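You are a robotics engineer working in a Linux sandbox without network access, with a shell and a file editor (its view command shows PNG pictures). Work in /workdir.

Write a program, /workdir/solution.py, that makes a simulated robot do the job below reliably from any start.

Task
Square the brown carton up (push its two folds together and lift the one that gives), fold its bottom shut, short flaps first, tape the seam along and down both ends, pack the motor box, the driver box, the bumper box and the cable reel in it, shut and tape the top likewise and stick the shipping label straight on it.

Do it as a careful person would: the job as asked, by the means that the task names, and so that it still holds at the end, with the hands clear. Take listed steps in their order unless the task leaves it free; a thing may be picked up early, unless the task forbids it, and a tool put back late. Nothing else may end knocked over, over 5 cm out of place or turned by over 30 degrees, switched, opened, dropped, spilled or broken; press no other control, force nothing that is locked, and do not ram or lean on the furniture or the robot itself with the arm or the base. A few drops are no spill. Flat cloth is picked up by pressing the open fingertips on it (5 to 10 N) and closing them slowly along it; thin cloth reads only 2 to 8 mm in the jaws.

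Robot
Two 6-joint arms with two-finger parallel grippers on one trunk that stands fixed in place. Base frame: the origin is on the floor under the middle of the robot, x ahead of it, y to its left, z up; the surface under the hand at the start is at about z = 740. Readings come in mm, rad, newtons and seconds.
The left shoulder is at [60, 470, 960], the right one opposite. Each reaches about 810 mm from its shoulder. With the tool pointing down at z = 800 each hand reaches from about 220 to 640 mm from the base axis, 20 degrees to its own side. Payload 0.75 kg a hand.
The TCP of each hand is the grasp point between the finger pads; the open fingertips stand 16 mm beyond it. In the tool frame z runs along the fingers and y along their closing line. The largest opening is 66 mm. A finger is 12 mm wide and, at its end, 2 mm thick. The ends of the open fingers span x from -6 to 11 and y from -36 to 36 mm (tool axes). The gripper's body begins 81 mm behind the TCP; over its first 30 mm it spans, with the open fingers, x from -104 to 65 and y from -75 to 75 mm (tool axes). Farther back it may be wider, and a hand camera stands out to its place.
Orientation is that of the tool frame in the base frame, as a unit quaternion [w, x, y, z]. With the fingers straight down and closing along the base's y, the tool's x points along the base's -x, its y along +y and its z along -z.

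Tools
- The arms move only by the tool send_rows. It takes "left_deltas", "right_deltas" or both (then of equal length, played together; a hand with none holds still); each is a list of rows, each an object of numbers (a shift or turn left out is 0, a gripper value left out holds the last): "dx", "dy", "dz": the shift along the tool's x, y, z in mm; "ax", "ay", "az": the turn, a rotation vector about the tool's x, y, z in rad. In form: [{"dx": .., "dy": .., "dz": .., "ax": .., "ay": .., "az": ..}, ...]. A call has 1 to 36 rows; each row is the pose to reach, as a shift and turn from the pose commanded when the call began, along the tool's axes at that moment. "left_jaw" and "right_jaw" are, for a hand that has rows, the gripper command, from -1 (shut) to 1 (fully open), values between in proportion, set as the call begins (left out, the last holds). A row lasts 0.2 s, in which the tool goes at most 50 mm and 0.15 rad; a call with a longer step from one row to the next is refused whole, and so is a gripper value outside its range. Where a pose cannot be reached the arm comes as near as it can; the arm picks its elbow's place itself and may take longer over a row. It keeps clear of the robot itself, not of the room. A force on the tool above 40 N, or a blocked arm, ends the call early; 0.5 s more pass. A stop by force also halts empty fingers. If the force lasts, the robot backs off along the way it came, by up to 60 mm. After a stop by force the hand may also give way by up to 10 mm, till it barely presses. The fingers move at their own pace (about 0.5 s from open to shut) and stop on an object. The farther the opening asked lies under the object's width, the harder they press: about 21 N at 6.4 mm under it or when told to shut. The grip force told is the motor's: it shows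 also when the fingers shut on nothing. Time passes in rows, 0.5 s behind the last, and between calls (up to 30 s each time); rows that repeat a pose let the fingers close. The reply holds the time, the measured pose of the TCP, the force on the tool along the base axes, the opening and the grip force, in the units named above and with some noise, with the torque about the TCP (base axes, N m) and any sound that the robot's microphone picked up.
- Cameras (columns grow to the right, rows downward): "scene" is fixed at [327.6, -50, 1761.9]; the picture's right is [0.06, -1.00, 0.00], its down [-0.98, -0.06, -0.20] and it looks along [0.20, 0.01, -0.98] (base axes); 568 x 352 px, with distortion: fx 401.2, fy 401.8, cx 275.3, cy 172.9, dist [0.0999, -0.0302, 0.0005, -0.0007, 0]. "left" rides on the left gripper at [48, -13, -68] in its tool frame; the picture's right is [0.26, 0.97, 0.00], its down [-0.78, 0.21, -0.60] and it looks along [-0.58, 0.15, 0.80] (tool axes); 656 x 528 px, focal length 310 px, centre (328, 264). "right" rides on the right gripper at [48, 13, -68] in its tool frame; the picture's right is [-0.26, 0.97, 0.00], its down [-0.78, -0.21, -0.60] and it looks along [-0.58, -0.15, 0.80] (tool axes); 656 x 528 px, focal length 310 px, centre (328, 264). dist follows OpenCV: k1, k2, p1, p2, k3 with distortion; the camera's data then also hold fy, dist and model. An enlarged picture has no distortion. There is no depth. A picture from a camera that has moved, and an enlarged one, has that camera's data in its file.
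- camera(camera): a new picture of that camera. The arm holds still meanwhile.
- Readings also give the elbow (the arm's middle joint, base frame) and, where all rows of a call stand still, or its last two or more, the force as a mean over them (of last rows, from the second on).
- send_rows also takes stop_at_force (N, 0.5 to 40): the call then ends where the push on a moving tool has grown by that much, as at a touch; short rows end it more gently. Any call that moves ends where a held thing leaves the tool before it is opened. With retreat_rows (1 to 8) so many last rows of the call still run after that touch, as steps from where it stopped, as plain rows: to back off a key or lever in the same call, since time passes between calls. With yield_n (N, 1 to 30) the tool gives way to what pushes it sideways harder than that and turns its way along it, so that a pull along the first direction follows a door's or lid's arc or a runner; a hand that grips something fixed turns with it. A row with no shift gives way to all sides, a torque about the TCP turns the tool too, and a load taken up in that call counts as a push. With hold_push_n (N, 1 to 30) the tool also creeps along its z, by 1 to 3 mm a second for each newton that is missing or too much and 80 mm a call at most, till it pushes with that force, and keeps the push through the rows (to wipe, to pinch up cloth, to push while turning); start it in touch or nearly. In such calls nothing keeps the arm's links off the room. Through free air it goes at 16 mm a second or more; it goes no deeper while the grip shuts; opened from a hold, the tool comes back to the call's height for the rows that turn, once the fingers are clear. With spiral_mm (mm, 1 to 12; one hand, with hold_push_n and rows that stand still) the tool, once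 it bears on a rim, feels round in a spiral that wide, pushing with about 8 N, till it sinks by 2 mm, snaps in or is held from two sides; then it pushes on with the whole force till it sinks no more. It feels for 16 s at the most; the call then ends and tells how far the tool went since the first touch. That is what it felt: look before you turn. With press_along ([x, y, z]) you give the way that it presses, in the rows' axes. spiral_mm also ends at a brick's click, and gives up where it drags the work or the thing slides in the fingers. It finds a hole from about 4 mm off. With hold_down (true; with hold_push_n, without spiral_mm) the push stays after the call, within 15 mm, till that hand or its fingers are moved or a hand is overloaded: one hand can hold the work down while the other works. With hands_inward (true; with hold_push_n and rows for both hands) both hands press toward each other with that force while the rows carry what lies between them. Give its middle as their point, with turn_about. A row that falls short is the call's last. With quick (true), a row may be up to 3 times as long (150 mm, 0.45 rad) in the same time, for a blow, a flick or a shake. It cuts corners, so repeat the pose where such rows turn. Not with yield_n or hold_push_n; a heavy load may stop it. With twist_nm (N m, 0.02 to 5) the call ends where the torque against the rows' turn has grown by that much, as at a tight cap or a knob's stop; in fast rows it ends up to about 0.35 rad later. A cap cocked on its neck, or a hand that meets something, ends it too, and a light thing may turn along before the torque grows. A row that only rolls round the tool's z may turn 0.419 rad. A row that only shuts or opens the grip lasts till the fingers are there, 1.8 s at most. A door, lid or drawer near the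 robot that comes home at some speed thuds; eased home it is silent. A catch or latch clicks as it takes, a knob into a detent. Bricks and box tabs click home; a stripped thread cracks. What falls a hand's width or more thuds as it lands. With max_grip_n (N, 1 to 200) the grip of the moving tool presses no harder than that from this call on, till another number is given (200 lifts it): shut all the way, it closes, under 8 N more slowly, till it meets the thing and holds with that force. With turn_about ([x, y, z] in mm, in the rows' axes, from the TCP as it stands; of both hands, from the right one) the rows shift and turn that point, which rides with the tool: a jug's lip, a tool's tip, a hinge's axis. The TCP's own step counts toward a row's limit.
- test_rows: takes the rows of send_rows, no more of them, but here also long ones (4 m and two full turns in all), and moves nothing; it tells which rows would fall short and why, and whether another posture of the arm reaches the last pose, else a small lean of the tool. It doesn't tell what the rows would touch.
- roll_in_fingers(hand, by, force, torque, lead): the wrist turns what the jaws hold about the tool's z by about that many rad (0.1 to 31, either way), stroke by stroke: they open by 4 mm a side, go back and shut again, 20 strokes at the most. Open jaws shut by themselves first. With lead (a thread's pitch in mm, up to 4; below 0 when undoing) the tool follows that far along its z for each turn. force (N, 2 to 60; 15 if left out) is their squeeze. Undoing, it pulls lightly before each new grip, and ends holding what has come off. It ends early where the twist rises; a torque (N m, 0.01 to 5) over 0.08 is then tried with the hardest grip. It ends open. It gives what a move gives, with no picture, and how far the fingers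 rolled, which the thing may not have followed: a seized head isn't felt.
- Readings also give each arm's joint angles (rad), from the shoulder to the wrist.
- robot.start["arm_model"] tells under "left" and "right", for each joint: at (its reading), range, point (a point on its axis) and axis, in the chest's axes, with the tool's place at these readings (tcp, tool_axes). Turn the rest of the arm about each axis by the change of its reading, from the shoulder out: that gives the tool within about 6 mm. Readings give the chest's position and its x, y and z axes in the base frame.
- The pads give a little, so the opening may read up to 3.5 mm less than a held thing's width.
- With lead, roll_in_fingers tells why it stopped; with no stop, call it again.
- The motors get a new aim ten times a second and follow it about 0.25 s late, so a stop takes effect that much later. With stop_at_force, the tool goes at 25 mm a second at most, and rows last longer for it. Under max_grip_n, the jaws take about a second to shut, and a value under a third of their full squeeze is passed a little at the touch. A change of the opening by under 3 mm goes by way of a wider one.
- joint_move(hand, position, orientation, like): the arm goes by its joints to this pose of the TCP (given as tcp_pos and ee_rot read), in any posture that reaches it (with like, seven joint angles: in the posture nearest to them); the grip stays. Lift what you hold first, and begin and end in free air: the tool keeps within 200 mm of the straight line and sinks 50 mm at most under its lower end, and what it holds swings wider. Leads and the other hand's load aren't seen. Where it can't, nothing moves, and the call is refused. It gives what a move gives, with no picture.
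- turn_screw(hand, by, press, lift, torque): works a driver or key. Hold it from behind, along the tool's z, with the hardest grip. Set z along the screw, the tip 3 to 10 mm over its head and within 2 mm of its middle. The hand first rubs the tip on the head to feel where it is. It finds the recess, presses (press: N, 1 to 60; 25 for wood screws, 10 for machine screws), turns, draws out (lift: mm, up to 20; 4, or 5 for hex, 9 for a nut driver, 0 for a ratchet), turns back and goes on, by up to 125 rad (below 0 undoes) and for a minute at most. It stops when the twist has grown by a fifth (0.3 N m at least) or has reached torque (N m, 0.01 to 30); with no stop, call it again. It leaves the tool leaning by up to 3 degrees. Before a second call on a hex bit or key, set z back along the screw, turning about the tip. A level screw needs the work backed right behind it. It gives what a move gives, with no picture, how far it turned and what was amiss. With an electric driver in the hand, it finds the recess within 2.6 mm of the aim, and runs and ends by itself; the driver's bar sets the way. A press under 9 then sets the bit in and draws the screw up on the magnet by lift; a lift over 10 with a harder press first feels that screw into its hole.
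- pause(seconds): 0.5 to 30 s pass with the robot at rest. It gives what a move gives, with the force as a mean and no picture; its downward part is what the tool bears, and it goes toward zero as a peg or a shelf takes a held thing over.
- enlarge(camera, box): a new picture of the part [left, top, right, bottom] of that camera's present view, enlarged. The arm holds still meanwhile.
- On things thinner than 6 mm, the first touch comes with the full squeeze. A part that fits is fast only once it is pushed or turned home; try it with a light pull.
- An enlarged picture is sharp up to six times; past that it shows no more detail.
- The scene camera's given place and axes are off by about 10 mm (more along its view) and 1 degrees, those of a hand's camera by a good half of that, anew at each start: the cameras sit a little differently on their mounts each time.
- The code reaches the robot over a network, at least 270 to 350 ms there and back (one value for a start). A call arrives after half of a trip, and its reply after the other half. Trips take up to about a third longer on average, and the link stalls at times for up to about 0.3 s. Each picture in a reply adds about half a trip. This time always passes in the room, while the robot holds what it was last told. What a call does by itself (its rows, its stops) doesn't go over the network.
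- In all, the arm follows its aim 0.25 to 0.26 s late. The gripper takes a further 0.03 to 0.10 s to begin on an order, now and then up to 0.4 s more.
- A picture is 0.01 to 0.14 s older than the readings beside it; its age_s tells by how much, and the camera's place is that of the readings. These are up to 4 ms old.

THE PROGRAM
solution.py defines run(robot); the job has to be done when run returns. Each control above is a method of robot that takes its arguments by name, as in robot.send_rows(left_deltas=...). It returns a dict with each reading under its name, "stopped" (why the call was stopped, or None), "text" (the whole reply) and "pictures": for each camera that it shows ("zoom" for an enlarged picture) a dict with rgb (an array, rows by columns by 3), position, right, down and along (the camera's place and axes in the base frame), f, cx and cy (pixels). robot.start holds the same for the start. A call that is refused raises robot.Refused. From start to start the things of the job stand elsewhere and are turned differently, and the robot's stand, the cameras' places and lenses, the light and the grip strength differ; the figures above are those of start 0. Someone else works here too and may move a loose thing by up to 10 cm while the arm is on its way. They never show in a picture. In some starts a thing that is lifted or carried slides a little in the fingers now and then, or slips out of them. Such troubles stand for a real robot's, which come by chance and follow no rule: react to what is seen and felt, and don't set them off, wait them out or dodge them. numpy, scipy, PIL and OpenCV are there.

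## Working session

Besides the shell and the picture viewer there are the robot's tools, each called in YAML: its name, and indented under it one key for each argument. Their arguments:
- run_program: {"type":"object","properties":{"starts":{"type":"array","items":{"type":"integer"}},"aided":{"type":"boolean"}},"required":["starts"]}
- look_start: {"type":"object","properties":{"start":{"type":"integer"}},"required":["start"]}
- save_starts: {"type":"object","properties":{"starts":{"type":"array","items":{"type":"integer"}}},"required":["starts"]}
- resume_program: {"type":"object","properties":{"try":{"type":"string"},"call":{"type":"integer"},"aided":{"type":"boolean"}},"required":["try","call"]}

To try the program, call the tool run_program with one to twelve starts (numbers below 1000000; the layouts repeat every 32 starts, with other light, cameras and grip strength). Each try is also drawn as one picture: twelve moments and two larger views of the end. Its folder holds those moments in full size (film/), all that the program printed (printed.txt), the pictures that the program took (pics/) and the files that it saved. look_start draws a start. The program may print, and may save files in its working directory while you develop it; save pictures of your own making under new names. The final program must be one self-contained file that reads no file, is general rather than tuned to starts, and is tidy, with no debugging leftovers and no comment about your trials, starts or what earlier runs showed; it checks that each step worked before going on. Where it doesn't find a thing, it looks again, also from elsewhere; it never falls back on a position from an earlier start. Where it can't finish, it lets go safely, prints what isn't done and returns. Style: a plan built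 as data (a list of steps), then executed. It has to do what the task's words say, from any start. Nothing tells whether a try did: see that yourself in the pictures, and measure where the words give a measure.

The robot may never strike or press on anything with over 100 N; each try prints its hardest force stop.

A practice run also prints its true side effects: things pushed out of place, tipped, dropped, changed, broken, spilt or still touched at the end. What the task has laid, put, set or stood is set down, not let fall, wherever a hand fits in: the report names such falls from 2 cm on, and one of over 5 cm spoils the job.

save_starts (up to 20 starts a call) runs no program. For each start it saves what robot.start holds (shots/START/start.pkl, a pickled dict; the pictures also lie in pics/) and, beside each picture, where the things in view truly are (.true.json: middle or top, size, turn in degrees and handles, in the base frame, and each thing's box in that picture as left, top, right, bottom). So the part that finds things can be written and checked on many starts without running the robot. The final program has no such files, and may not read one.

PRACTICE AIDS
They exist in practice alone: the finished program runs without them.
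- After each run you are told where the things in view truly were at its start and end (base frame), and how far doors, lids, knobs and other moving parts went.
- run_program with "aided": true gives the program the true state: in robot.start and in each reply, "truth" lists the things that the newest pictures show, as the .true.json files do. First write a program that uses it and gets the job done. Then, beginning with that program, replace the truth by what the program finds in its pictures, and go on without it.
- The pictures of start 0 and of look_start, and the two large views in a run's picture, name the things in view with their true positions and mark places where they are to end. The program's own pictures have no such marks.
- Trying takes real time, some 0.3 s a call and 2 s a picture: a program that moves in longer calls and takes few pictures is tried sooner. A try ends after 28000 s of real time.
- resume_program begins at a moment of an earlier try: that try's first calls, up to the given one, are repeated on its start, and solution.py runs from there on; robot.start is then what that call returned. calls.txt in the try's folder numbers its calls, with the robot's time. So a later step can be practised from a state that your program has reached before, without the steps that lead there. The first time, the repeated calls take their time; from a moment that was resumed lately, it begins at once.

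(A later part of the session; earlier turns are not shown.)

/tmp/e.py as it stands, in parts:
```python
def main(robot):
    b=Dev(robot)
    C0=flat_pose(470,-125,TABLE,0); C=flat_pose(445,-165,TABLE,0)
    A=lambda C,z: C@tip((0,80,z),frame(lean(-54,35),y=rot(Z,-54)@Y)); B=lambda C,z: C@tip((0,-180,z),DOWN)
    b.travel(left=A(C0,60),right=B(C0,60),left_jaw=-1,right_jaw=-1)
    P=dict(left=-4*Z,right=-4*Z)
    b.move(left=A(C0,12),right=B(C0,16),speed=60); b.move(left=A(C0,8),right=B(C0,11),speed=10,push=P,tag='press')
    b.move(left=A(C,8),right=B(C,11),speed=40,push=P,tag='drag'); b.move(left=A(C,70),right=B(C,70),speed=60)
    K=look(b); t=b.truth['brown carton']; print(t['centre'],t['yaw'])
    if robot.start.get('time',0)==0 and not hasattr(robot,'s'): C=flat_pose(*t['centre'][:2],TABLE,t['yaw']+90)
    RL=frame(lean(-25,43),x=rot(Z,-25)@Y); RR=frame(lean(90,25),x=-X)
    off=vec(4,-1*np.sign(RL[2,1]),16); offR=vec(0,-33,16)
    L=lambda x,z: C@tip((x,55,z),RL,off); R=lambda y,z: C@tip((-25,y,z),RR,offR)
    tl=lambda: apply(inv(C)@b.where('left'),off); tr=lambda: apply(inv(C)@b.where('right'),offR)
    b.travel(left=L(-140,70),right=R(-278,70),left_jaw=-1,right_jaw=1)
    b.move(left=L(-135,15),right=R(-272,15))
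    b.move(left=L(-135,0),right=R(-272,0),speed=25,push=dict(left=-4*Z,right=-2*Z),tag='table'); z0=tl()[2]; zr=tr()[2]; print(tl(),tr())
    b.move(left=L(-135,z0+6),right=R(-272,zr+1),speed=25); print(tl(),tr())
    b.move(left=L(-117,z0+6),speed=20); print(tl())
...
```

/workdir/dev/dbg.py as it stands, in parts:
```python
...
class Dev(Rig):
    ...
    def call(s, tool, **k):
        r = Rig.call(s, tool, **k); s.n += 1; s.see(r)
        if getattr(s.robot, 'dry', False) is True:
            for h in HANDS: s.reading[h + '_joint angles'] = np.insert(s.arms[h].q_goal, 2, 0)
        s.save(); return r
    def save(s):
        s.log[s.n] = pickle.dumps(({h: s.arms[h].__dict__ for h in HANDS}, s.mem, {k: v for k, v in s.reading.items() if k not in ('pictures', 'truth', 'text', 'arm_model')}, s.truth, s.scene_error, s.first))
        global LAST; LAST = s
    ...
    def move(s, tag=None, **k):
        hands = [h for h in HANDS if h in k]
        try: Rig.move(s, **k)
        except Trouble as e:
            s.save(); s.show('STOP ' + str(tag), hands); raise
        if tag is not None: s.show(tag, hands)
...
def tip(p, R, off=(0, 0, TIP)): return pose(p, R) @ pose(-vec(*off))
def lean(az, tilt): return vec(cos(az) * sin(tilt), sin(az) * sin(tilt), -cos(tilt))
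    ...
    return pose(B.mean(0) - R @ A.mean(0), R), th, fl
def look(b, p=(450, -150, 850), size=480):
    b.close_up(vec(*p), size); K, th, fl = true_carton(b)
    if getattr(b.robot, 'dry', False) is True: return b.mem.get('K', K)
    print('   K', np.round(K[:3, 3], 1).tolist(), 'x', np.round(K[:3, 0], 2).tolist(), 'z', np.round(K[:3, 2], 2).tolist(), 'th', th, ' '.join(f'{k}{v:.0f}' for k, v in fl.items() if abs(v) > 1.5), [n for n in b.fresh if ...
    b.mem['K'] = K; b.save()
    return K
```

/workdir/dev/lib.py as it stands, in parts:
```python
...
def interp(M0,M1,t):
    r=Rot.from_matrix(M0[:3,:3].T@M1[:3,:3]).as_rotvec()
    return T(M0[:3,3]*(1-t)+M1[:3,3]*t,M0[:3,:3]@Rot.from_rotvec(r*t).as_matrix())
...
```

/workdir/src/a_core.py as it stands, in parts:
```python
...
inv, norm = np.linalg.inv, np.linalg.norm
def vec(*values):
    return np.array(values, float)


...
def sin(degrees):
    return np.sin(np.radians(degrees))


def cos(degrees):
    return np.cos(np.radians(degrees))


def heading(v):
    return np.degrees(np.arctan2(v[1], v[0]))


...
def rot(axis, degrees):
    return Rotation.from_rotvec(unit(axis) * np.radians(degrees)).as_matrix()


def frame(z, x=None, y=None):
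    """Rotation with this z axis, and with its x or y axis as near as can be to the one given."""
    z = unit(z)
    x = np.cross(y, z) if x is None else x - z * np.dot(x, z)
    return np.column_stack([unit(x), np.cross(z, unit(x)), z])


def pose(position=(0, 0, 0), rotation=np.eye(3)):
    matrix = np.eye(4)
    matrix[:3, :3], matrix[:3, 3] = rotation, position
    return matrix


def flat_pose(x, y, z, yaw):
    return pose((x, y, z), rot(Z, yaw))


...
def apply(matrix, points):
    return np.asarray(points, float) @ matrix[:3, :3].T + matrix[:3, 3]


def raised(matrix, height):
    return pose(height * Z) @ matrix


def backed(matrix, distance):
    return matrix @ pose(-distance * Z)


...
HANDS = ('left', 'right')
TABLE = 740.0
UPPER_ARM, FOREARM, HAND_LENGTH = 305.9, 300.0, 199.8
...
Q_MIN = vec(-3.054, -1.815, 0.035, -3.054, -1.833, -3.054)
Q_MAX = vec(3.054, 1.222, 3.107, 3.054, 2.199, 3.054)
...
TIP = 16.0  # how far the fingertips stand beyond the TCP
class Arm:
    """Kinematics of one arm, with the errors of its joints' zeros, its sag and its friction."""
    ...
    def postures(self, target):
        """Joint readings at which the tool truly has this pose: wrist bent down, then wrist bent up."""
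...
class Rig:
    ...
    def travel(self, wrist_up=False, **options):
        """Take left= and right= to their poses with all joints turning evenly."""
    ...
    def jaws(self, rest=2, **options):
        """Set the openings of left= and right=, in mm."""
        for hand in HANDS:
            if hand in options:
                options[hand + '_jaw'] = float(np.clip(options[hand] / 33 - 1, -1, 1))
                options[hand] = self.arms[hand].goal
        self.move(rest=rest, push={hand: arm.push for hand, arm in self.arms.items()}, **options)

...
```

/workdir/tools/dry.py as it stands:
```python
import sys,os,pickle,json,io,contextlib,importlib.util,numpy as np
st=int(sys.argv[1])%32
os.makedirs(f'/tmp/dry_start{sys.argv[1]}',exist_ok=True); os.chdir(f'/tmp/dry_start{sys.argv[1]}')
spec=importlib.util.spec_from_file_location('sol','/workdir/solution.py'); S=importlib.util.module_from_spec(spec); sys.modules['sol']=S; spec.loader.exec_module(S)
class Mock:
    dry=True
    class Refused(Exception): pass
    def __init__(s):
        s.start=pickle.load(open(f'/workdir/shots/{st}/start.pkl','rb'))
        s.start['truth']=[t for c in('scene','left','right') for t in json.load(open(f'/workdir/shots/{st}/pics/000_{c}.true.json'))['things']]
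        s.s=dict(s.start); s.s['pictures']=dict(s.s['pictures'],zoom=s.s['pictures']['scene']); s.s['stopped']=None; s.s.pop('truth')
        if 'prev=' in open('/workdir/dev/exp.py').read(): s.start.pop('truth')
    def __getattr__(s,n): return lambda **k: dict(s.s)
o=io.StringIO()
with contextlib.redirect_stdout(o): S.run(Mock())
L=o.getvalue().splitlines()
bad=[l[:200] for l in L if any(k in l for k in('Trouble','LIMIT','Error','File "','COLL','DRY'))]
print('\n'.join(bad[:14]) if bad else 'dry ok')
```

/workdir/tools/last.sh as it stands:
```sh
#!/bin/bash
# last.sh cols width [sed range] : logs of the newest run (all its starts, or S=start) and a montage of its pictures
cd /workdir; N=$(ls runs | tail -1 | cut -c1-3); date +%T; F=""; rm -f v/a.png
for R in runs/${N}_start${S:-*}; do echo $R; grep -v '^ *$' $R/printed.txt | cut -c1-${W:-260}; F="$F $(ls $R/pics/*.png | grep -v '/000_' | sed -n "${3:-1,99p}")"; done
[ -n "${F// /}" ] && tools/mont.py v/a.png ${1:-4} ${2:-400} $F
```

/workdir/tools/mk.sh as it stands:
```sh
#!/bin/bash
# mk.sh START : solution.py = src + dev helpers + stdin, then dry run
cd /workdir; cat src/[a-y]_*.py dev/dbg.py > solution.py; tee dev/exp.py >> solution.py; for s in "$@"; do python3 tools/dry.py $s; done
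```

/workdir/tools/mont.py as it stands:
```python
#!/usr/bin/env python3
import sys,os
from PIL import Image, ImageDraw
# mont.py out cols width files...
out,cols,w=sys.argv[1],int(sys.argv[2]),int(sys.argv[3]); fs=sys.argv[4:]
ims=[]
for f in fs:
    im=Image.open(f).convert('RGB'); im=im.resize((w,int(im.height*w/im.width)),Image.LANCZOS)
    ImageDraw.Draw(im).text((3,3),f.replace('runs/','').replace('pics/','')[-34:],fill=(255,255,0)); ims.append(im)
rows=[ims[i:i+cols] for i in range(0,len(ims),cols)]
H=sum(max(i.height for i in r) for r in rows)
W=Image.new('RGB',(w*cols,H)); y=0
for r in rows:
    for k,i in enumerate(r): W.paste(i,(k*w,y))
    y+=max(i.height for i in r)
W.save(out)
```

run_program:
  starts: [10]
  aided: true

```text
start 10: the program ran to its end; ended at 59 s after 28 calls; force stops 0; side effects: none; picture: runs/029_start10/film.png
truly, at the start (base frame, mm): brown carton middle [470.0, -125.0, 742.0], turned -90.0 degrees; motor box middle [311.0, 81.0, 759.0], turned -171.0 degrees; brown carton inside top [428.0, -125.0, 818.0], turned -90.0 degrees; driver box middle [320.0, 238.0, 751.0], turned 98.0 degrees; bumper box middle [414.0, 36.0, 756.0], turned -30.0 degrees; cable reel middle [467.0, 207.0, 757.0], turned -19.0 degrees; shipping label middle [600.0, 100.0, 815.0], turned -90.0 degrees; brown carton left bottom flap middle [388.0, -90.0, 748.0], turned to 0.0 degrees (shut 90.0, open 0.0); brown carton front bottom flap middle [384.0, -125.0, 742.0], turned to 0.0 degrees (shut 90.0, open 0.0); brown carton back bottom flap middle [384.0, -275.0, 751.0], turned to 0.0 degrees (shut 90.0, open 0.0); brown carton left wall middle [470.0, -90.0, 748.0], turned to 2.0 degrees (shut 90.0, open 0.0);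 brown carton back wall middle [470.0, -275.0, 751.0], turned to 178.0 degrees (shut 90.0, open 0.0); label feeder middle [626.0, 100.0, 777.0], turned -90.0 degrees; brown carton left top flap middle [552.0, -90.0, 748.0], turned to 0.0 degrees (shut 90.0, open 0.0); brown carton front top flap middle [556.0, -125.0, 742.0], turned to 0.0 degrees (shut 90.0, open 0.0); brown carton back top flap middle [556.0, -275.0, 751.0], turned to 0.0 degrees (shut 90.0, open 0.0)
truly, at the end (base frame, mm): brown carton middle [455.0, -152.0, 742.0], turned -90.0 degrees; motor box middle [311.0, 81.0, 759.0], turned -171.0 degrees; brown carton inside top [413.0, -152.0, 818.0], turned -90.0 degrees; driver box middle [320.0, 238.0, 751.0], turned 98.0 degrees; bumper box middle [414.0, 36.0, 756.0], turned -30.0 degrees; cable reel middle [467.0, 207.0, 757.0], turned -19.0 degrees; shipping label middle [600.0, 100.0, 815.0], turned -90.0 degrees; brown carton left bottom flap middle [372.0, -117.0, 748.0], turned to 0.0 degrees (shut 90.0, open 0.0); brown carton front bottom flap middle [369.0, -152.0, 742.0], turned to 0.1 degrees (shut 90.0, open 0.0); brown carton left wall middle [455.0, -117.0, 748.0], turned to 2.0 degrees (shut 90.0, open 0.0); brown carton back bottom flap middle [369.0, -302.0, 751.0], turned to 0.0 degrees (shut 90.0, open 0.0); brown carton back wall middle [455.0, -302.0, 751.0], turned to 178.0 degrees (shut 90.0, open 0.0); brown carton left top flap middle [537.0, -117.0, 748.0], turned to 0.0 degrees (shut 90.0, open 0.0); brown carton back top flap middle [542.0, -302.0, 751.0], turned to 0.0 degrees (shut 90.0, open 0.0); brown carton front top flap middle [541.0, -152.0, 742.0], turned to 0.0 degrees (shut 90.0, open 0.0); red tape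 gun middle [504.0, -513.0, 769.0], turned 5.0 degrees
truly, parts that move: brown carton left bottom flap turns from 90 (shut) to 0 (open) degrees: 0 at the start, 0 to 0 on the way, 0 at the end; brown carton front bottom flap turns from 90 (shut) to 0 (open) degrees: 0 at the start, 0 to 0.1 on the way, 0.1 at the end; brown carton back bottom flap turns from 90 (shut) to 0 (open) degrees: 0 at the start, 0 to 0 on the way, 0 at the end; brown carton left wall turns from 90 (shut) to 0 (open) degrees: 2 at the start, 2 to 2 on the way, 2 at the end; brown carton back wall turns from 90 (shut) to 0 (open) degrees: 178 at the start, 178 to 178 on the way, 178 at the end; brown carton left top flap turns from 90 (shut) to 0 (open) degrees: 0 at the start, 0 to 0 on the way, 0 at the end; brown carton front top flap turns from 90 (shut) to 0 (open) degrees: 0 at the start, 0 to 0 on the way, 0 at the end; brown carton back top flap turns from 90 (shut) to 0 (open) degrees: 0 at the start, 0 to 0 on the way, 0 at the end
```

```bash
cd /workdir && tools/last.sh 4 360
```

```text
15:25:35
runs/029_start10
[5 t=8] press |l p[464 -40 764] e[-0.2 -2.7 3. ] F[-1 0 6] w0.0 |r p[469 -305 770] e[-0.9 -0. 2.9] F[-4 -1 11] w0.0
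[6 t=10] drag |l p[452 -68 764] e[12.8 10. 3.3] F[-2 10 8] w0.0 |r p[446 -340 771] e[1.4 5.1 3.7] F[6 4 3] w0.0
   K [455.0, -227.0, 746.4] x [0.0, 1.0, -0.0] z [1.0, -0.0, -0.0] th 2.0  
[455.0, -152.0, 742.0] -90.0
[11 t=19] table |l p[294 -112 816] e[-4.7 -2.9 63.5] F[-1 2 2] w0.0 |r p[420 -417 806] e[0.1 -3.1 37.5] F[1 -2 3] w65.8
[-139.6   51.8   63.6] [ -24.8 -275.    37.4]
[-142.2   54.6  131.1] [ -29.9 -274.9   74.3]
[-123.4   50.3  134.1]
[14 t=26] pin |l p[310 -113 880] e[-6.7 -4. 60.3] F[0 0 1] w0.0
[-123.7   50.8  127.9]
[15 t=28] touch |l p[309 -107 865] e[-8.3 2.4 45.4] F[-1 1 0] w0.0 |r p[419 -395 846] e[-0.7 2.6 40.1] F[5 -1 -1] w65.8
[-125.4   57.5  112.9] [ -25.5 -253.1   77.4]
[16 t=30] arc25 |r p[419 -383 902] e[-1.2 1.3 39.1] F[0 0 -4] w65.8
   K [455.0, -227.0, 746.4] x [0.0, 1.0, -0.0] z [1.0, -0.0, -0.0] th 2.0  
[18 t=35] arc90 |r p[419 -253 986] e[-0.7 3. 39. ] F[-5 -3 -1] w65.8
   K [455.0, -227.0, 746.4] x [0.0, 1.0, -0.0] z [1.0, -0.0, -0.0] th 2.0  
[20 t=38] arc116 |r p[418 -203 956] e[-2.3 -0.2 36.6] F[-4 -3 -1] w65.8
   K [455.0, -227.0, 746.4] x [0.0, 1.0, -0.0] z [1.0, -0.0, -0.0] th 2.0  
   K [455.0, -227.0, 746.4] x [0.0, 1.0, -0.0] z [1.0, -0.0, -0.0] th 2.0  
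[24 t=43] over |r p[419 -178 922] e[-1.1 -2.8 34.4] F[-5 -3 0] w65.8
   K [455.0, -227.0, 746.4] x [0.0, 1.0, -0.0] z [1.0, -0.0, -0.0] th 2.0  
[27 t=59] back |r p[421 -283 1017] e[1.2 -3.1 39.2] F[0 1 -3] w65.8
   K [455.0, -227.0, 746.4] x [0.0, 1.0, -0.0] z [1.0, -0.0, -0.0] th 2.0  
```

View /workdir/v/a.png

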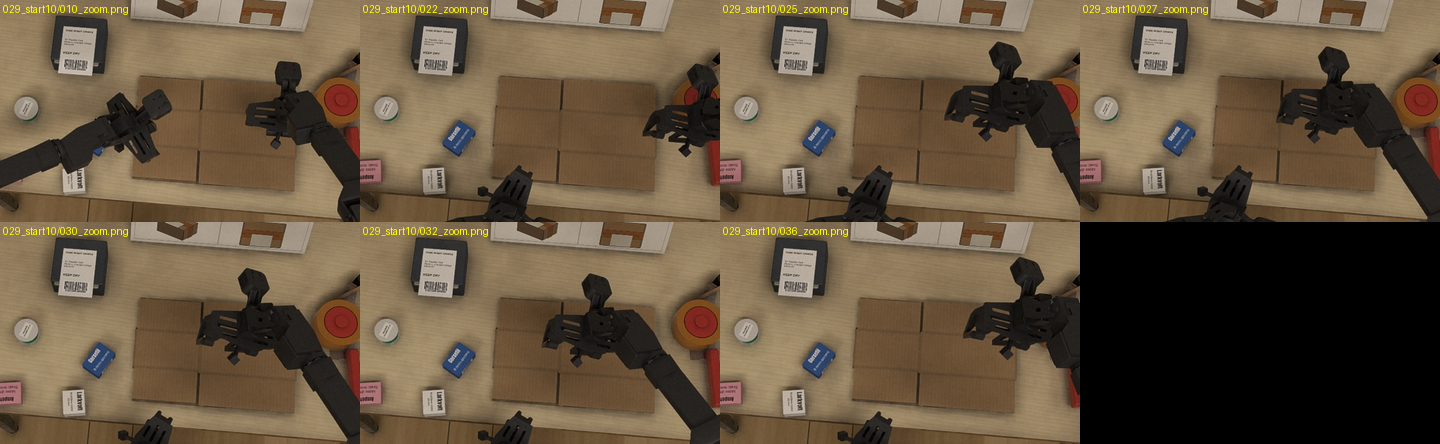

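```bash
cd /workdir && sed -n 1,12p runs/029_start10/calls.txt | cut -c1-250; python3 - <<'EOF'
import pickle,numpy as np
np.set_printoptions(precision=1,suppress=True)
d=pickle.load(open('runs/029_start10/state.pkl','rb'))
for n in range(3,13):
    arms,mem,r,*_=pickle.loads(d[n])
    print(n,[ (arms[h]['sent'][:3,3],np.array(r[h+'_tcp_pos'])) for h in('left','right')],r['stopped'])
EOF
```

```text
1 0.9 s joint_move
2 2.0 s joint_move
3 5.5 s send_rows
4 7.1 s send_rows
5 8.4 s send_rows
6 10.5 s send_rows
7 12.5 s send_rows
8 12.8 s enlarge
9 16.7 s send_rows
10 17.9 s send_rows
11 18.9 s send_rows
12 22.5 s send_rows
3 [(array([460.1, -55. , 829.7]), array([457.4, -46.5, 815.1])), (array([ 474.6, -304.4,  817.5]), array([ 473.9, -303. ,  814.7]))] None
4 [(array([460.2, -56.1, 781.3]), array([457.9, -48.6, 768.6])), (array([ 475.3, -304.6,  773.5]), array([ 472.3, -304. ,  771.5]))] None
5 [(array([456.6, -51.5, 768.6]), array([457. , -48.6, 764.8])), (array([ 473.8, -305.3,  766.3]), array([ 472.4, -304.5,  768.9]))] None
6 [(array([430.9, -89.8, 768.6]), array([444.2, -75.7, 765.1])), (array([ 452.4, -344.5,  774.2]), array([ 449.9, -339.2,  769.3]))] None
7 [(array([434. , -94.7, 860. ]), array([429.1, -87.2, 825.5])), (array([ 457.7, -342. ,  841.9]), array([ 447.7, -343.7,  824.7]))] None
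8 [(array([434. , -94.7, 860. ]), array([429.1, -87.2, 825.5])), (array([ 457.7, -342. ,  841.9]), array([ 447.7, -343.7,  824.7]))] None
9 [(array([ 284.1, -124.8,  854.8]), array([ 281.9, -120.3,  828.9])), (array([ 428.1, -421.8,  848.3]), array([ 425.4, -421.4,  838.7]))] None
10 [(array([ 293.7, -127.2,  785.1]), array([ 283.6, -122.2,  820.6])), (array([ 426.6, -413.9,  783.7]), array([ 425.3, -419. ,  809.6]))] None
11 [(array([ 292.4, -123.7,  763. ]), array([ 284.5, -122.2,  820.1])), (array([ 427.5, -414.6,  768.3]), array([ 425.2, -418.9,  804.5]))] None
12 [(array([ 293.7, -122.6,  853.7]), array([ 284. , -117.8,  888. ])), (array([ 430.4, -414.3,  817.3]), array([ 420.5, -417.9,  842.1]))] None
```

```bash
cd /workdir
python3 - <<'EOF'
s=open('dev/dbg.py').read()
s=s.replace("""        s.save(); return r
""","""        elif re.search('short|reach|clear', r.get('text', '')): print('   TEXT', s.n, ' '.join(l for l in r['text'].splitlines() if re.search('short|reach|clear', l))[:300])
        s.save(); return r
""")
s=s.replace("def look(b,","def dry(b): return getattr(b.robot, 'dry', False) is True\ndef look(b,")
open('dev/dbg.py','w').write(s)
e=open('dev/exp.py').read()
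e=e.replace("C=flat_pose(445,-165,TABLE,0)","C=flat_pose(470,-145,TABLE,-20)").replace("P=dict(left=-4*Z,right=-4*Z)","P=dict(left=-1*Z,right=-1*Z)")
e=e.replace("RL=frame(lean(-25,43),x=rot(Z,-25)@Y)","RL=frame(lean(0,45),x=Y)").replace("if robot.start.get('time',0)==0 and not hasattr(robot,'s'):","if not dry(b):")
open('/tmp/e.py','w').write(e)
EOF
tools/mk.sh 10 < /tmp/e.py
```

```text
dry ok
```

run_program:
  starts: [10]
  aided: true

```text
start 10: the program ran to its end; ended at 57 s after 28 calls; force stops 0; side effects: none; picture: runs/030_start10/film.png
truly, at the start (base frame, mm): brown carton middle [470.0, -125.0, 742.0], turned -90.0 degrees; motor box middle [311.0, 81.0, 759.0], turned -171.0 degrees; brown carton inside top [428.0, -125.0, 818.0], turned -90.0 degrees; driver box middle [320.0, 238.0, 751.0], turned 98.0 degrees; bumper box middle [414.0, 36.0, 756.0], turned -30.0 degrees; cable reel middle [467.0, 207.0, 757.0], turned -19.0 degrees; shipping label middle [600.0, 100.0, 815.0], turned -90.0 degrees; brown carton left bottom flap middle [388.0, -90.0, 748.0], turned to 0.0 degrees (shut 90.0, open 0.0); brown carton front bottom flap middle [384.0, -125.0, 742.0], turned to 0.0 degrees (shut 90.0, open 0.0); brown carton back bottom flap middle [384.0, -275.0, 751.0], turned to 0.0 degrees (shut 90.0, open 0.0); brown carton left wall middle [470.0, -90.0, 748.0], turned to 2.0 degrees (shut 90.0, open 0.0); brown carton back wall middle [470.0, -275.0, 751.0], turned to 178.0 degrees (shut 90.0, open 0.0); label feeder middle [626.0, 100.0, 777.0], turned -90.0 degrees; brown carton left top flap middle [552.0, -90.0, 748.0], turned to 0.0 degrees (shut 90.0, open 0.0); brown carton front top flap middle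 [556.0, -125.0, 742.0], turned to 0.0 degrees (shut 90.0, open 0.0); brown carton back top flap middle [556.0, -275.0, 751.0], turned to 0.0 degrees (shut 90.0, open 0.0)
truly, at the end (base frame, mm): brown carton middle [484.0, -135.0, 742.0], turned -106.0 degrees; motor box middle [311.0, 81.0, 759.0], turned -171.0 degrees; driver box middle [320.0, 238.0, 751.0], turned 98.0 degrees; bumper box middle [417.0, 51.0, 756.0], turned -15.0 degrees; cable reel middle [467.0, 207.0, 757.0], turned -19.0 degrees; shipping label middle [600.0, 100.0, 815.0], turned -90.0 degrees; brown carton front bottom flap middle [401.0, -111.0, 742.0], turned to 0.0 degrees (shut 90.0, open 0.0); brown carton left bottom flap middle [435.0, -3.0, 819.0], turned to 1.3 degrees (shut 90.0, open 0.0); brown carton right wall middle [454.0, -239.0, 819.0], turned to 92.3 degrees (shut 90.0, open 0.0); brown carton back bottom flap middle [402.0, -105.0, 895.0], turned to 0.0 degrees (shut 90.0, open 0.0); brown carton right bottom flap middle [375.0, -217.0, 819.0], turned to -0.0 degrees (shut 90.0, open 0.0); brown carton back wall middle [486.0, -129.0, 895.0], turned to 87.7 degrees (shut 90.0, open 0.0); brown carton right top flap middle [534.0, -262.0, 819.0], turned to -0.0 degrees (shut 90.0, open 0.0); brown carton back top flap middle [569.0, -152.0, 895.0], turned to 0.0 degrees (shut 90.0, open 0.0); brown carton left wall middle [515.0, -24.0, 819.0], turned to 92.3 degrees (shut 90.0, open 0.0); brown carton left top flap middle [594.0, -46.0, 819.0], turned to -0.0 degrees (shut 90.0, open 0.0)
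truly, parts that move: brown carton left bottom flap turns from 90 (shut) to 0 (open) degrees: 0 at the start, 0 to 1.8 on the way, 1.3 at the end; brown carton front bottom flap turns from 90 (shut) to 0 (open) degrees: 0 at the start, -0.1 to 1.6 on the way, 0 at the end; brown carton back bottom flap turns from 90 (shut) to 0 (open) degrees: 0 at the start, 0 to 0 on the way, 0 at the end; brown carton left wall turns from 90 (shut) to 0 (open) degrees: 2 at the start, 2 to 116.9 on the way, 92.3 at the end; brown carton back wall turns from 90 (shut) to 0 (open) degrees: 178 at the start, 45 to 178 on the way, 87.7 at the end; brown carton left top flap turns from 90 (shut) to 0 (open) degrees: 0 at the start, 0 to 0 on the way, -0 at the end; brown carton front top flap turns from 90 (shut) to 0 (open) degrees: 0 at the start, 0 to 0 on the way, 0 at the end; brown carton back top flap turns from 90 (shut) to 0 (open) degrees: 0 at the start, 0 to 0 on the way, 0 at the end
```

```bash
cd /workdir && tools/last.sh 4 360
```

```text
15:31:06
runs/030_start10
[5 t=8] press |l p[465 -41 765] e[0.4 -3.9 4. ] F[-3 3 5] w0.0 |r p[470 -304 770] e[0.2 0.7 3.3] F[-1 0 8] w0.0
[6 t=11] drag |l p[497 -60 765] e[2.3 0.7 3.7] F[-8 9 5] w0.0 |r p[413 -313 770] e[4.1 0.7 3.5] F[6 2 0] w0.0
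   K [459.4, -213.4, 746.4] x [0.26, 0.96, -0.0] z [0.96, -0.26, 0.0] th 2.0  
[479.0, -141.0, 742.0] -105.0
[11 t=20] table |l p[352 -51 750] e[-0. 3.5 -2.3] F[-3 8 5] w0.0 |r p[390 -376 772] e[-0.6 -0.8 3.2] F[-7 -4 21] w65.5
[-136.    58.3   -2.3] [ -25.4 -272.8    3.1]
[-134.4   57.4    4.6] [ -26.6 -273.5    4.3]
[-117.2   53.8    3. ]
[14 t=24] pin |l p[369 -61 754] e[-0. -2.5 0.2] F[-3 6 8] w0.0
[-116.4   52.4    1.8]
[15 t=26] touch |l p[369 -61 753] e[-0.2 -2.1 -1. ] F[-2 4 13] w0.0 |r p[393 -364 772] e[-1.7 -4.6 0. ] F[-9 -7 9] w66.1
[-116.6   52.8    0.6] [ -25.9 -260.9    3.1]
[16 t=28] arc25 |r p[398 -351 830] e[-0. -4.6 0.7] F[0 -5 -5] w66.1
   K [463.1, -207.7, 775.8] x [0.27, 0.96, -0.0] z [0.96, -0.27, 0.01] th 24.9  
[18 t=33] arc90 |r p[432 -220 913] e[0.5 2.1 0.2] F[-5 -5 1] w66.1
   K [480.8, -139.2, 820.0] x [0.27, 0.96, 0.0] z [0.96, -0.27, 0.03] th 91.9 fB2 
[20 t=36] arc116 |r p[443 -170 883] e[-2.1 1.2 -2.4] F[-6 -4 2] w65.8
   K [491.5, -109.5, 810.4] x [0.27, 0.96, 0.0] z [0.96, -0.27, -0.0] th 116.9  
   K [490.5, -107.1, 811.0] x [0.27, 0.96, -0.0] z [0.96, -0.27, 0.0] th 116.3  
[24 t=41] over |r p[451 -144 853] e[-1.1 -0.3 -0.3] F[-7 -6 7] w65.8
   K [496.3, -87.8, 796.5] x [0.26, 0.96, -0.0] z [0.96, -0.26, -0.0] th 135.0 lB2 
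[27 t=57] back |r p[425 -246 944] e[-0.1 0.2 0.7] F[6 4 0] w65.8
   K [484.6, -131.7, 818.7] x [0.27, 0.96, -0.0] z [0.96, -0.27, -0.0] th 92.3  
```

View /workdir/v/a.png

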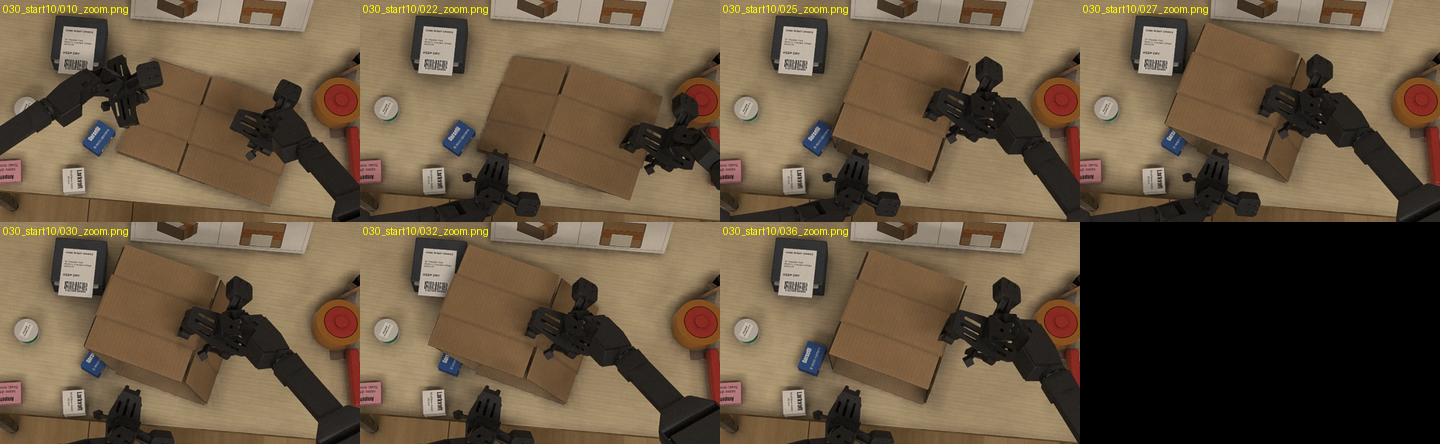

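```bash
cd /workdir
tools/mk.sh 10 <<'EOF'
def main(robot):
    b=Dev(robot,prev=('030_start10',28)); K=b.mem['K']
    grip=tip((-112,-5,-92),frame(vec(0,-sin(35),cos(35)),y=X))
    b.move(left=raised(b.arms['left'].goal,0)@pose((0,0,-60)),right=raised(b.arms['right'].goal,30))
    b.travel(left=pose((330,150,1000),frame(lean(-60,30),y=rot(Z,-60)@Y)),right=raised(backed(K@grip,75),90),right_jaw=0.0)
    b.move(right=[backed(K@grip,60),K@grip],speed=70,tag='at'); b.jaws(right=0,rest=3,tag='pinch'); look(b)
    yaw0=heading(K[:3,2]); end=vec(420,-140)
    def path(t):
        a=90*min(1,t/0.7); yaw=yaw0+(-90-yaw0)*np.clip((t-0.3)/0.7,0,1)
        R=rot(Z,yaw)@rot(Y,a)@np.column_stack([Y,Z,X])
        return pose((*(K[:2,3]+(end-K[:2,3])*min(1,t/0.7)),TABLE+79*cos(a)+124*sin(a)+3*(t<1)),R)
    for t0,t1 in((0,.35),(.35,.7),(.7,1)):
        b.move(right=[path(t)@grip for t in np.linspace(t0,t1,8)[1:]],speed=100,tag=f't{t1}'); look(b); print(path(t1)[:3,3])
    b.jaws(right=30); b.move(right=backed(path(1)@grip,70)); look(b)
EOF
```

```text
dry ok
```

resume_program:
  try: "030_start10"
  call: 28
  aided: true

```text
start 10: the program ran to its end; ended at 83 s after 14 calls; force stops 0; side effects: none; picture: runs/031_start10/film.png
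truly, at the start (base frame, mm): brown carton middle [470.0, -125.0, 742.0], turned -90.0 degrees; motor box middle [311.0, 81.0, 759.0], turned -171.0 degrees; brown carton inside top [428.0, -125.0, 818.0], turned -90.0 degrees; driver box middle [320.0, 238.0, 751.0], turned 98.0 degrees; bumper box middle [414.0, 36.0, 756.0], turned -30.0 degrees; cable reel middle [467.0, 207.0, 757.0], turned -19.0 degrees; shipping label middle [600.0, 100.0, 815.0], turned -90.0 degrees; brown carton left bottom flap middle [388.0, -90.0, 748.0], turned to 0.0 degrees (shut 90.0, open 0.0); brown carton front bottom flap middle [384.0, -125.0, 742.0], turned to 0.0 degrees (shut 90.0, open 0.0); brown carton back bottom flap middle [384.0, -275.0, 751.0], turned to 0.0 degrees (shut 90.0, open 0.0); brown carton left wall middle [470.0, -90.0, 748.0], turned to 2.0 degrees (shut 90.0, open 0.0); brown carton back wall middle [470.0, -275.0, 751.0], turned to 178.0 degrees (shut 90.0, open 0.0); label feeder middle [626.0, 100.0, 777.0], turned -90.0 degrees; brown carton left top flap middle [552.0, -90.0, 748.0], turned to 0.0 degrees (shut 90.0, open 0.0); brown carton front top flap middle [556.0, -125.0, 742.0], turned to 0.0 degrees (shut 90.0, open 0.0); brown carton back top flap middle [556.0, -275.0, 751.0], turned to 0.0 degrees (shut 90.0, open 0.0)
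truly, at the end (base frame, mm): brown carton middle [419.0, -46.0, 864.0], turned -171.0 degrees; motor box middle [311.0, 81.0, 759.0], turned -171.0 degrees; brown carton inside top [431.0, -122.0, 906.0], turned -171.0 degrees; driver box middle [320.0, 238.0, 751.0], turned 98.0 degrees; bumper box middle [417.0, 51.0, 756.0], turned -15.0 degrees; cable reel middle [467.0, 207.0, 757.0], turned -19.0 degrees; shipping label middle [600.0, 100.0, 815.0], turned -90.0 degrees; brown carton right bottom flap middle [309.0, -140.0, 946.0], turned to -0.5 degrees (shut 90.0, open 0.0); brown carton back bottom flap middle [420.0, -200.0, 950.0], turned to 0.0 degrees (shut 90.0, open 0.0); brown carton right wall middle [309.0, -141.0, 864.0], turned to 80.8 degrees (shut 90.0, open 0.0); brown carton front bottom flap middle [419.0, -46.0, 950.0], turned to 0.1 degrees (shut 90.0, open 0.0); brown carton back wall middle [420.0, -200.0, 864.0], turned to 99.2 degrees (shut 90.0, open 0.0); brown carton left bottom flap middle [529.0, -106.0, 946.0], turned to 1.3 degrees (shut 90.0, open 0.0); brown carton right top flap middle [309.0, -140.0, 782.0], turned to -0.0 degrees (shut 90.0, open 0.0); brown carton back top flap middle [420.0, -200.0, 778.0], turned to 0.0 degrees (shut 90.0, open 0.0); brown carton left wall middle [530.0, -106.0, 864.0], turned to 80.8 degrees (shut 90.0, open 0.0)
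truly, parts that move: brown carton left bottom flap turns from 90 (shut) to 0 (open) degrees: 0 at the start, 0 to 1.8 on the way, 1.3 at the end; brown carton front bottom flap turns from 90 (shut) to 0 (open) degrees: 0 at the start, -0.1 to 1.6 on the way, 0.1 at the end; brown carton back bottom flap turns from 90 (shut) to 0 (open) degrees: 0 at the start, 0 to 0 on the way, 0 at the end; brown carton left wall turns from 90 (shut) to 0 (open) degrees: 2 at the start, 2 to 135 on the way, 80.8 at the end; brown carton back wall turns from 90 (shut) to 0 (open) degrees: 178 at the start, 45 to 178 on the way, 99.2 at the end; brown carton left top flap turns from 90 (shut) to 0 (open) degrees: 0 at the start, 0 to 0 on the way, -0 at the end; brown carton front top flap turns from 90 (shut) to 0 (open) degrees: 0 at the start, 0 to 0.7 on the way, 0.7 at the end; brown carton back top flap turns from 90 (shut) to 0 (open) degrees: 0 at the start, 0 to 0 on the way, 0 at the end
```

```bash
cd /workdir && tools/last.sh 5 320
```

```text
15:37:10
runs/031_start10
[31 t=66] at |r p[353 -210 823] e[0.2 0.7 -0.3] F[-3 -3 4] w32.8
[32 t=68] pinch |r p[354 -210 823] e[1.1 1.1 -0.5] F[-2 -4 3] w2.5
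   K [485.3, -130.7, 818.8] x [0.27, 0.96, -0.0] z [0.96, -0.27, 0.0] th 90.0  
[34 t=72] t0.35 |r p[346 -214 964] e[0.3 0.9 0.5] F[-5 -3 -2] w2.5
   K [452.9, -134.4, 885.5] x [0.35, 0.94, -0.02] z [0.66, -0.26, -0.71] th 87.6  
[ 452.3 -135.8  886.5]
[36 t=76] t0.7 |r p[328 -202 972] e[0.5 0.2 0. ] F[6 4 1] w2.5
   K [423.5, -140.4, 866.0] x [0.85, 0.53, -0.01] z [-0.02, -0.0, -1.0] th 89.8 rB-2 
[ 420. -140.  867.]
[38 t=79] t1 |r p[308 -144 969] e[0.3 0.2 0.3] F[4 2 0] w2.5
   K [420.3, -123.7, 865.5] x [0.99, 0.16, -0.0] z [-0.01, 0.01, -1.0] th 80.9  
[ 420. -140.  864.]
   K [419.5, -123.1, 864.0] x [0.99, 0.16, 0.0] z [0.0, 0.0, -1.0] th 80.8  
```

View /workdir/v/a.png

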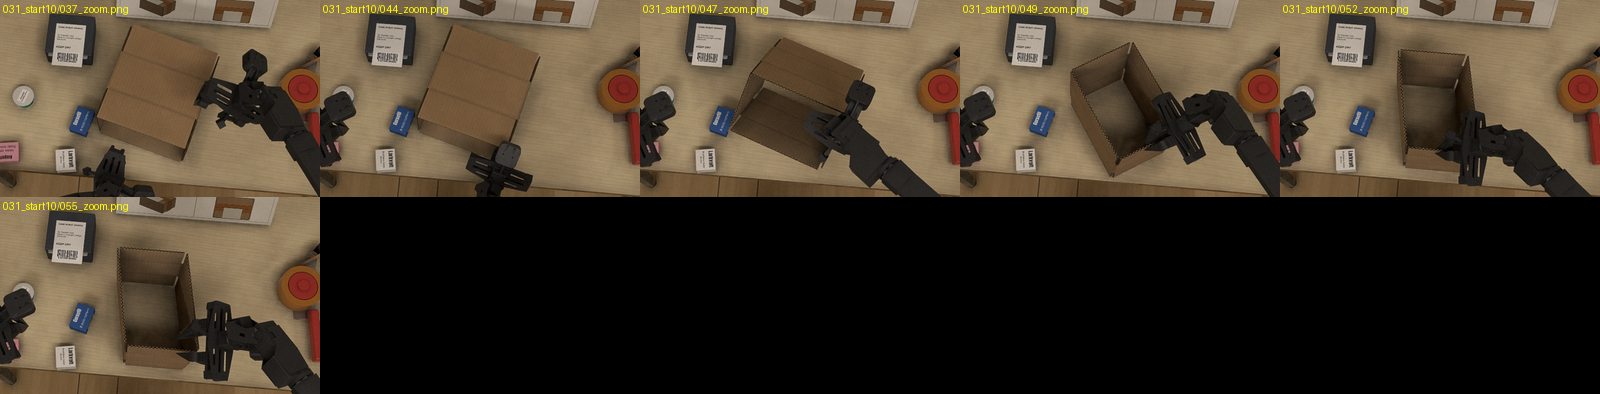

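```bash
cd /workdir
cat > dev/coll.py <<'EOF'
# offline clearance tools; exec after src
import itertools
exec(open('/workdir/src/a_core.py').read())
np.set_printoptions(precision=1, suppress=True, linewidth=200)
def tip(p, R, off=(0, 0, TIP)): return pose(p, R) @ pose(-vec(*off))
def lean(az, tilt): return vec(cos(az) * sin(tilt), sin(az) * sin(tilt), -cos(tilt))
DOWN = frame(-Z, y=Y)
def hand(az, tilt, spin): return rot(vec(sin(az), -cos(az), 0), tilt) @ rot(Z, spin) @ DOWN
def block(x, y, z, M=np.eye(4)):
    lo, hi = np.array([x, y, z], float).T
    return M @ pose((lo + hi) / 2), np.abs(hi - lo) / 2
def hand_blocks(h, w):
    s = 1 if h == 'left' else -1
    B = [block((-20, 20), (-76, 76), (-96, -70)), block((40, 65), (-13 * s - 14, -13 * s + 14), (-92, -68)), block((20, 50), (-13 * s - 6, -13 * s + 6), (-105, -80)),
         block((-115, -45), (-26, 26), (-135, -90)), block((-60, -20), (-15, 15), (-150, -110)), block((-24, 24), (-32, 32), (-220, -96))]
    for k in (1, -1):
        for d in (25, 40, 55, 70, 86): B.append(block((-min(30, 5 + .4 * d), min(30, 7 + .38 * d)), (k * w / 2, k * (w / 2 + min(32, 2 + .445 * d))), (16 - d - 2, 16 - d + 2)))
    return B
def surface(B, step=12):
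    P = []
    for M, h in B:
        g = np.array(list(itertools.product(*[np.linspace(-1, 1, max(2, int(2 * v / step) + 2)) for v in h])))
        P.append(apply(M, g[(np.abs(g) == 1).sum(1) >= 2] * h))
    return np.vstack(P)
def sdf(P, B):
    o = 1e9
    for M, h in B:
        d = np.abs((P - M[:3, 3]) @ M[:3, :3]) - h
        o = min(o, (norm(np.maximum(d, 0), axis=1) + np.minimum(d.max(1), 0)).min())
    return o
def carton_blocks(F, short=0, long=(0, 0), depth=172):
    """F: frame on the middle of the closed top face (z=0 at long flap hinge)"""
    B = [block((-114, 114), (s * 75, s * 79), (-depth, 0), F) for s in (1, -1)] + [block((s * 110, s * 114), (-79, 79), (-depth, -4), F) for s in (1, -1)]
    for s, a in zip((1, -1), long): B.append(block((-107, 107), (-2, 2), (0, 76), F @ pose((0, s * 77, 0), rot(X, s * a))))
    if short is not None:
        for s in (1, -1): B.append(block((-2, 2), (-72, 72), (0, 76), F @ pose((s * 112, 0, -4), rot(Y, -s * short))))
    return B
ROOM = [block((-200, 205), (-800, 800), (0, 863)), block((0, 1000), (-800, 800), (700, 740))]
ARMS = {h: Arm(h) for h in HANDS}
def margin(h, M, up=0):
    """reach margin in mm-like units, and joints"""
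    a = ARMS[h]; q = a.postures(M)
    r = 604 - norm(M[:3, 3] - M[:3, 2] * HAND_LENGTH - a.shoulder)
    if not q: return r - 12, None
    q = q[up]
    return min(r - 12, 150 * (np.minimum(q - Q_MIN, Q_MAX - q) - vec(.05, .03, .03, .15, .15, .15)).min(), 100 * (abs(q[4]) - .25)), q
def score(h, items, w, P=None, up=0):
    P = surface(hand_blocks(h, w)) if P is None else P
    m = min(margin(h, M, up)[0] for M, B in items)
    if m < -15: return m, m, 0
    c = min(sdf(apply(M, P), B + ROOM) for M, B in items)
    return min(m + 8, c), m, c
def search(h, make, w=0, azs=range(-180, 180, 15), tilts=range(0, 66, 5), spins=range(-180, 180, 15), n=6):
    P = surface(hand_blocks(h, w))
    R = sorted(((score(h, make(hand(*k)), w, P), k) for k in itertools.product(azs, tilts, spins)), reverse=True)
    for s, k in R[:n]: print(h, k, np.round(s))
def apart(ML, MR, wl=0, wr=0):
    return min(sdf(apply(inv(B) @ A, surface(hand_blocks(a, wa))), hand_blocks(b, wb)) for a, A, wa, b, B, wb in (('left', ML, wl, 'right', MR, wr), ('right', MR, wr, 'left', ML, wl)))
EOF
cat > /tmp/s.py <<'EOF'
exec(open('/workdir/dev/coll.py').read())
Fs=[pose((x,y,z)) for x,y in((385,-140),(450,-120)) for z in (912,838)]
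for h,s in(('left',-1),('right',1)):
  for y in (0,-30):
    print(h,y)
    def make(R): return [(F@tip((s*(112-35*sin(a)+3*cos(a)),y,-4+35*cos(a)+3*sin(a)),R),carton_blocks(F,None)) for F in Fs for a in(0,136)]
    search(h,make,n=3,tilts=range(0,56,5))
EOF
time python3 /tmp/s.py
```

```text
left 0
left (-90, 25, 90) [ 1. -5.  1.]
left (-45, 25, -75) [ 1. -2.  1.]
left (-75, 25, 90) [1. 3. 1.]
left -30
left (-75, 30, -150) [ 2. -5.  2.]
left (-60, 30, -75) [ 1. -4.  1.]
left (-75, 35, -75) [ 1. 13.  1.]
right 0
right (15, 20, 60) [ 9. 16.  9.]
right (15, 25, 60) [ 7. 32.  7.]
right (0, 20, 45) [7. 6. 7.]
right -30
right (-30, 30, -60) [10. 11. 10.]
right (-30, 35, -60) [ 8. 18.  8.]
right (-30, 25, -60) [7. 3. 7.]
real	0m44.455s
user	0m39.648s
sys	0m0.151s
```

```bash
cd /workdir && cat >> dev/dbg.py <<'EOF'
def hand(az, tilt, spin): return rot(vec(sin(az), -cos(az), 0), tilt) @ rot(Z, spin) @ DOWN
def face(K, z=None):
    x = K[:3, 0] * np.sign(K[0, 0]); return flat_pose(*K[:2, 3], K[2, 3] + 48 if z is None else z, heading(x))
EOF
cat > /tmp/s.py <<'EOF'
exec(open('/workdir/dev/coll.py').read())
for x,y,z in((385,-160,912),(420,-140,912),(450,-120,912),(450,-120,838)):
  F=flat_pose(x,y,z,-30); E=[]
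  for h,s,R in(('left',-1,hand(-40,20,-90)),('right',1,hand(-135,15,-90))):
    it=[(F@tip((s*(112-35*sin(a)+3*cos(a)),-20,-4+35*cos(a)+3*sin(a)),R),carton_blocks(F,None)[4:]) for a in(0,136)]
    print(x,y,z,h,np.round(score(h,it,0))); E.append(it[1][0])
  print(apart(*E))
EOF
python3 /tmp/s.py; tools/mk.sh 10 <<'EOF'
def main(robot):
    b=Dev(robot,prev=('031_start10',33)); K=b.mem['K']
    grip=tip((-112,-5,-92),frame(vec(0,-sin(35),cos(35)),y=X))
    yaw0=heading(K[:3,2]); end=vec(430,-140)
    def path(t):
        a=90*min(1,t/0.6); yaw=yaw0+(-120-yaw0)*np.clip((t-0.25)/0.7,0,1)
        R=rot(Z,yaw)@rot(Y,a)@np.column_stack([Y,Z,X])
        return pose((*(K[:2,3]+(end-K[:2,3])*min(1,t/0.7)),TABLE+79*cos(a)+124*sin(a)+np.interp(t,(0,.1,.95,1),(0,20,20,0))),R)
    for t0,t1 in((0,.35),(.35,.95),(.95,1)):
        b.move(right=[path(t)@grip for t in np.linspace(t0,t1,10)[1:]],speed=100,tag=f't{t1}'); look(b); print(path(t1)[:3,3])
    b.jaws(right=30); b.move(right=backed(path(1)@grip,70)); F=face(look(b) if not dry(b) else path(1))
    RL,RR=hand(-40,20,-90),hand(-135,15,-90)
    def S(s,a,out=0): return F@tip((s*(112+out-35*sin(a)+3*cos(a)),-20,-4+35*cos(a)+3*sin(a)),RL if s<0 else RR)
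    b.move(right=raised(b.arms['right'].goal,30))
    b.travel(left=raised(S(-1,0,25),90),right=raised(S(1,0,25),90),left_jaw=-1,right_jaw=-1)
    b.move(left=S(-1,0,20),right=S(1,0,20),tag='out')
    a0=0
    for a1,t in((90,5),(20,0),(115,8),(40,0),(136,8),(60,0)):
        A=np.linspace(a0,a1,8); a0=a1
        b.move(left=[S(-1,a) for a in A],right=[S(1,a) for a in A],speed=40,tag=f'a{a1}')
        if t: b.call('pause',seconds=t)
        look(b)
EOF
```

```text
385 -160 912 left [9. 1. 9.]
385 -160 912 right [11. 28. 11.]
60.5677407489804
420 -140 912 left [9. 5. 9.]
420 -140 912 right [ -2. -10.  11.]
60.5677407489804
450 -120 912 left [9. 9. 9.]
450 -120 912 right [-45. -45.   0.]
60.5677407489805
450 -120 838 left [ 9. 20.  9.]
450 -120 838 right [-26. -26.   0.]
60.56774074898046
  File "/workdir/solution.py", line 485, in main
  File "/workdir/solution.py", line 297, in travel
  File "/workdir/solution.py", line 416, in solve
  File "/workdir/solution.py", line 167, in solve
    raise Trouble(f'the {self.name} arm cannot reach {np.round(target[:3, 3])}')
sol.Trouble: the right arm cannot reach [ 545. -226. 1048.]
```

```bash
cd /workdir && sed -e 's/hand(-135,15,-90)/hand(85,18,90)/; s/+3\*cos(a)),-20,/+3*cos(a)),20*s,/; s/0,25),90)/0,25),60)/g' dev/exp.py > /tmp/e.py && tools/mk.sh 10 < /tmp/e.py
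```

```text
  File "/workdir/solution.py", line 396, in move
  File "/workdir/solution.py", line 283, in move
  File "/workdir/solution.py", line 416, in solve
  File "/workdir/solution.py", line 167, in solve
    raise Trouble(f'the {self.name} arm cannot reach {np.round(target[:3, 3])}')
sol.Trouble: the left arm cannot reach [ 347. -111.  941.]
```

```bash
cd /workdir && sed -e 's/hand(-40,20,-90)/hand(-40,23,-90)/; s/end=vec(430,-140)/end=vec(425,-125)/' dev/exp.py > /tmp/e.py && tools/mk.sh 10 < /tmp/e.py
```

```text
dry ok
```

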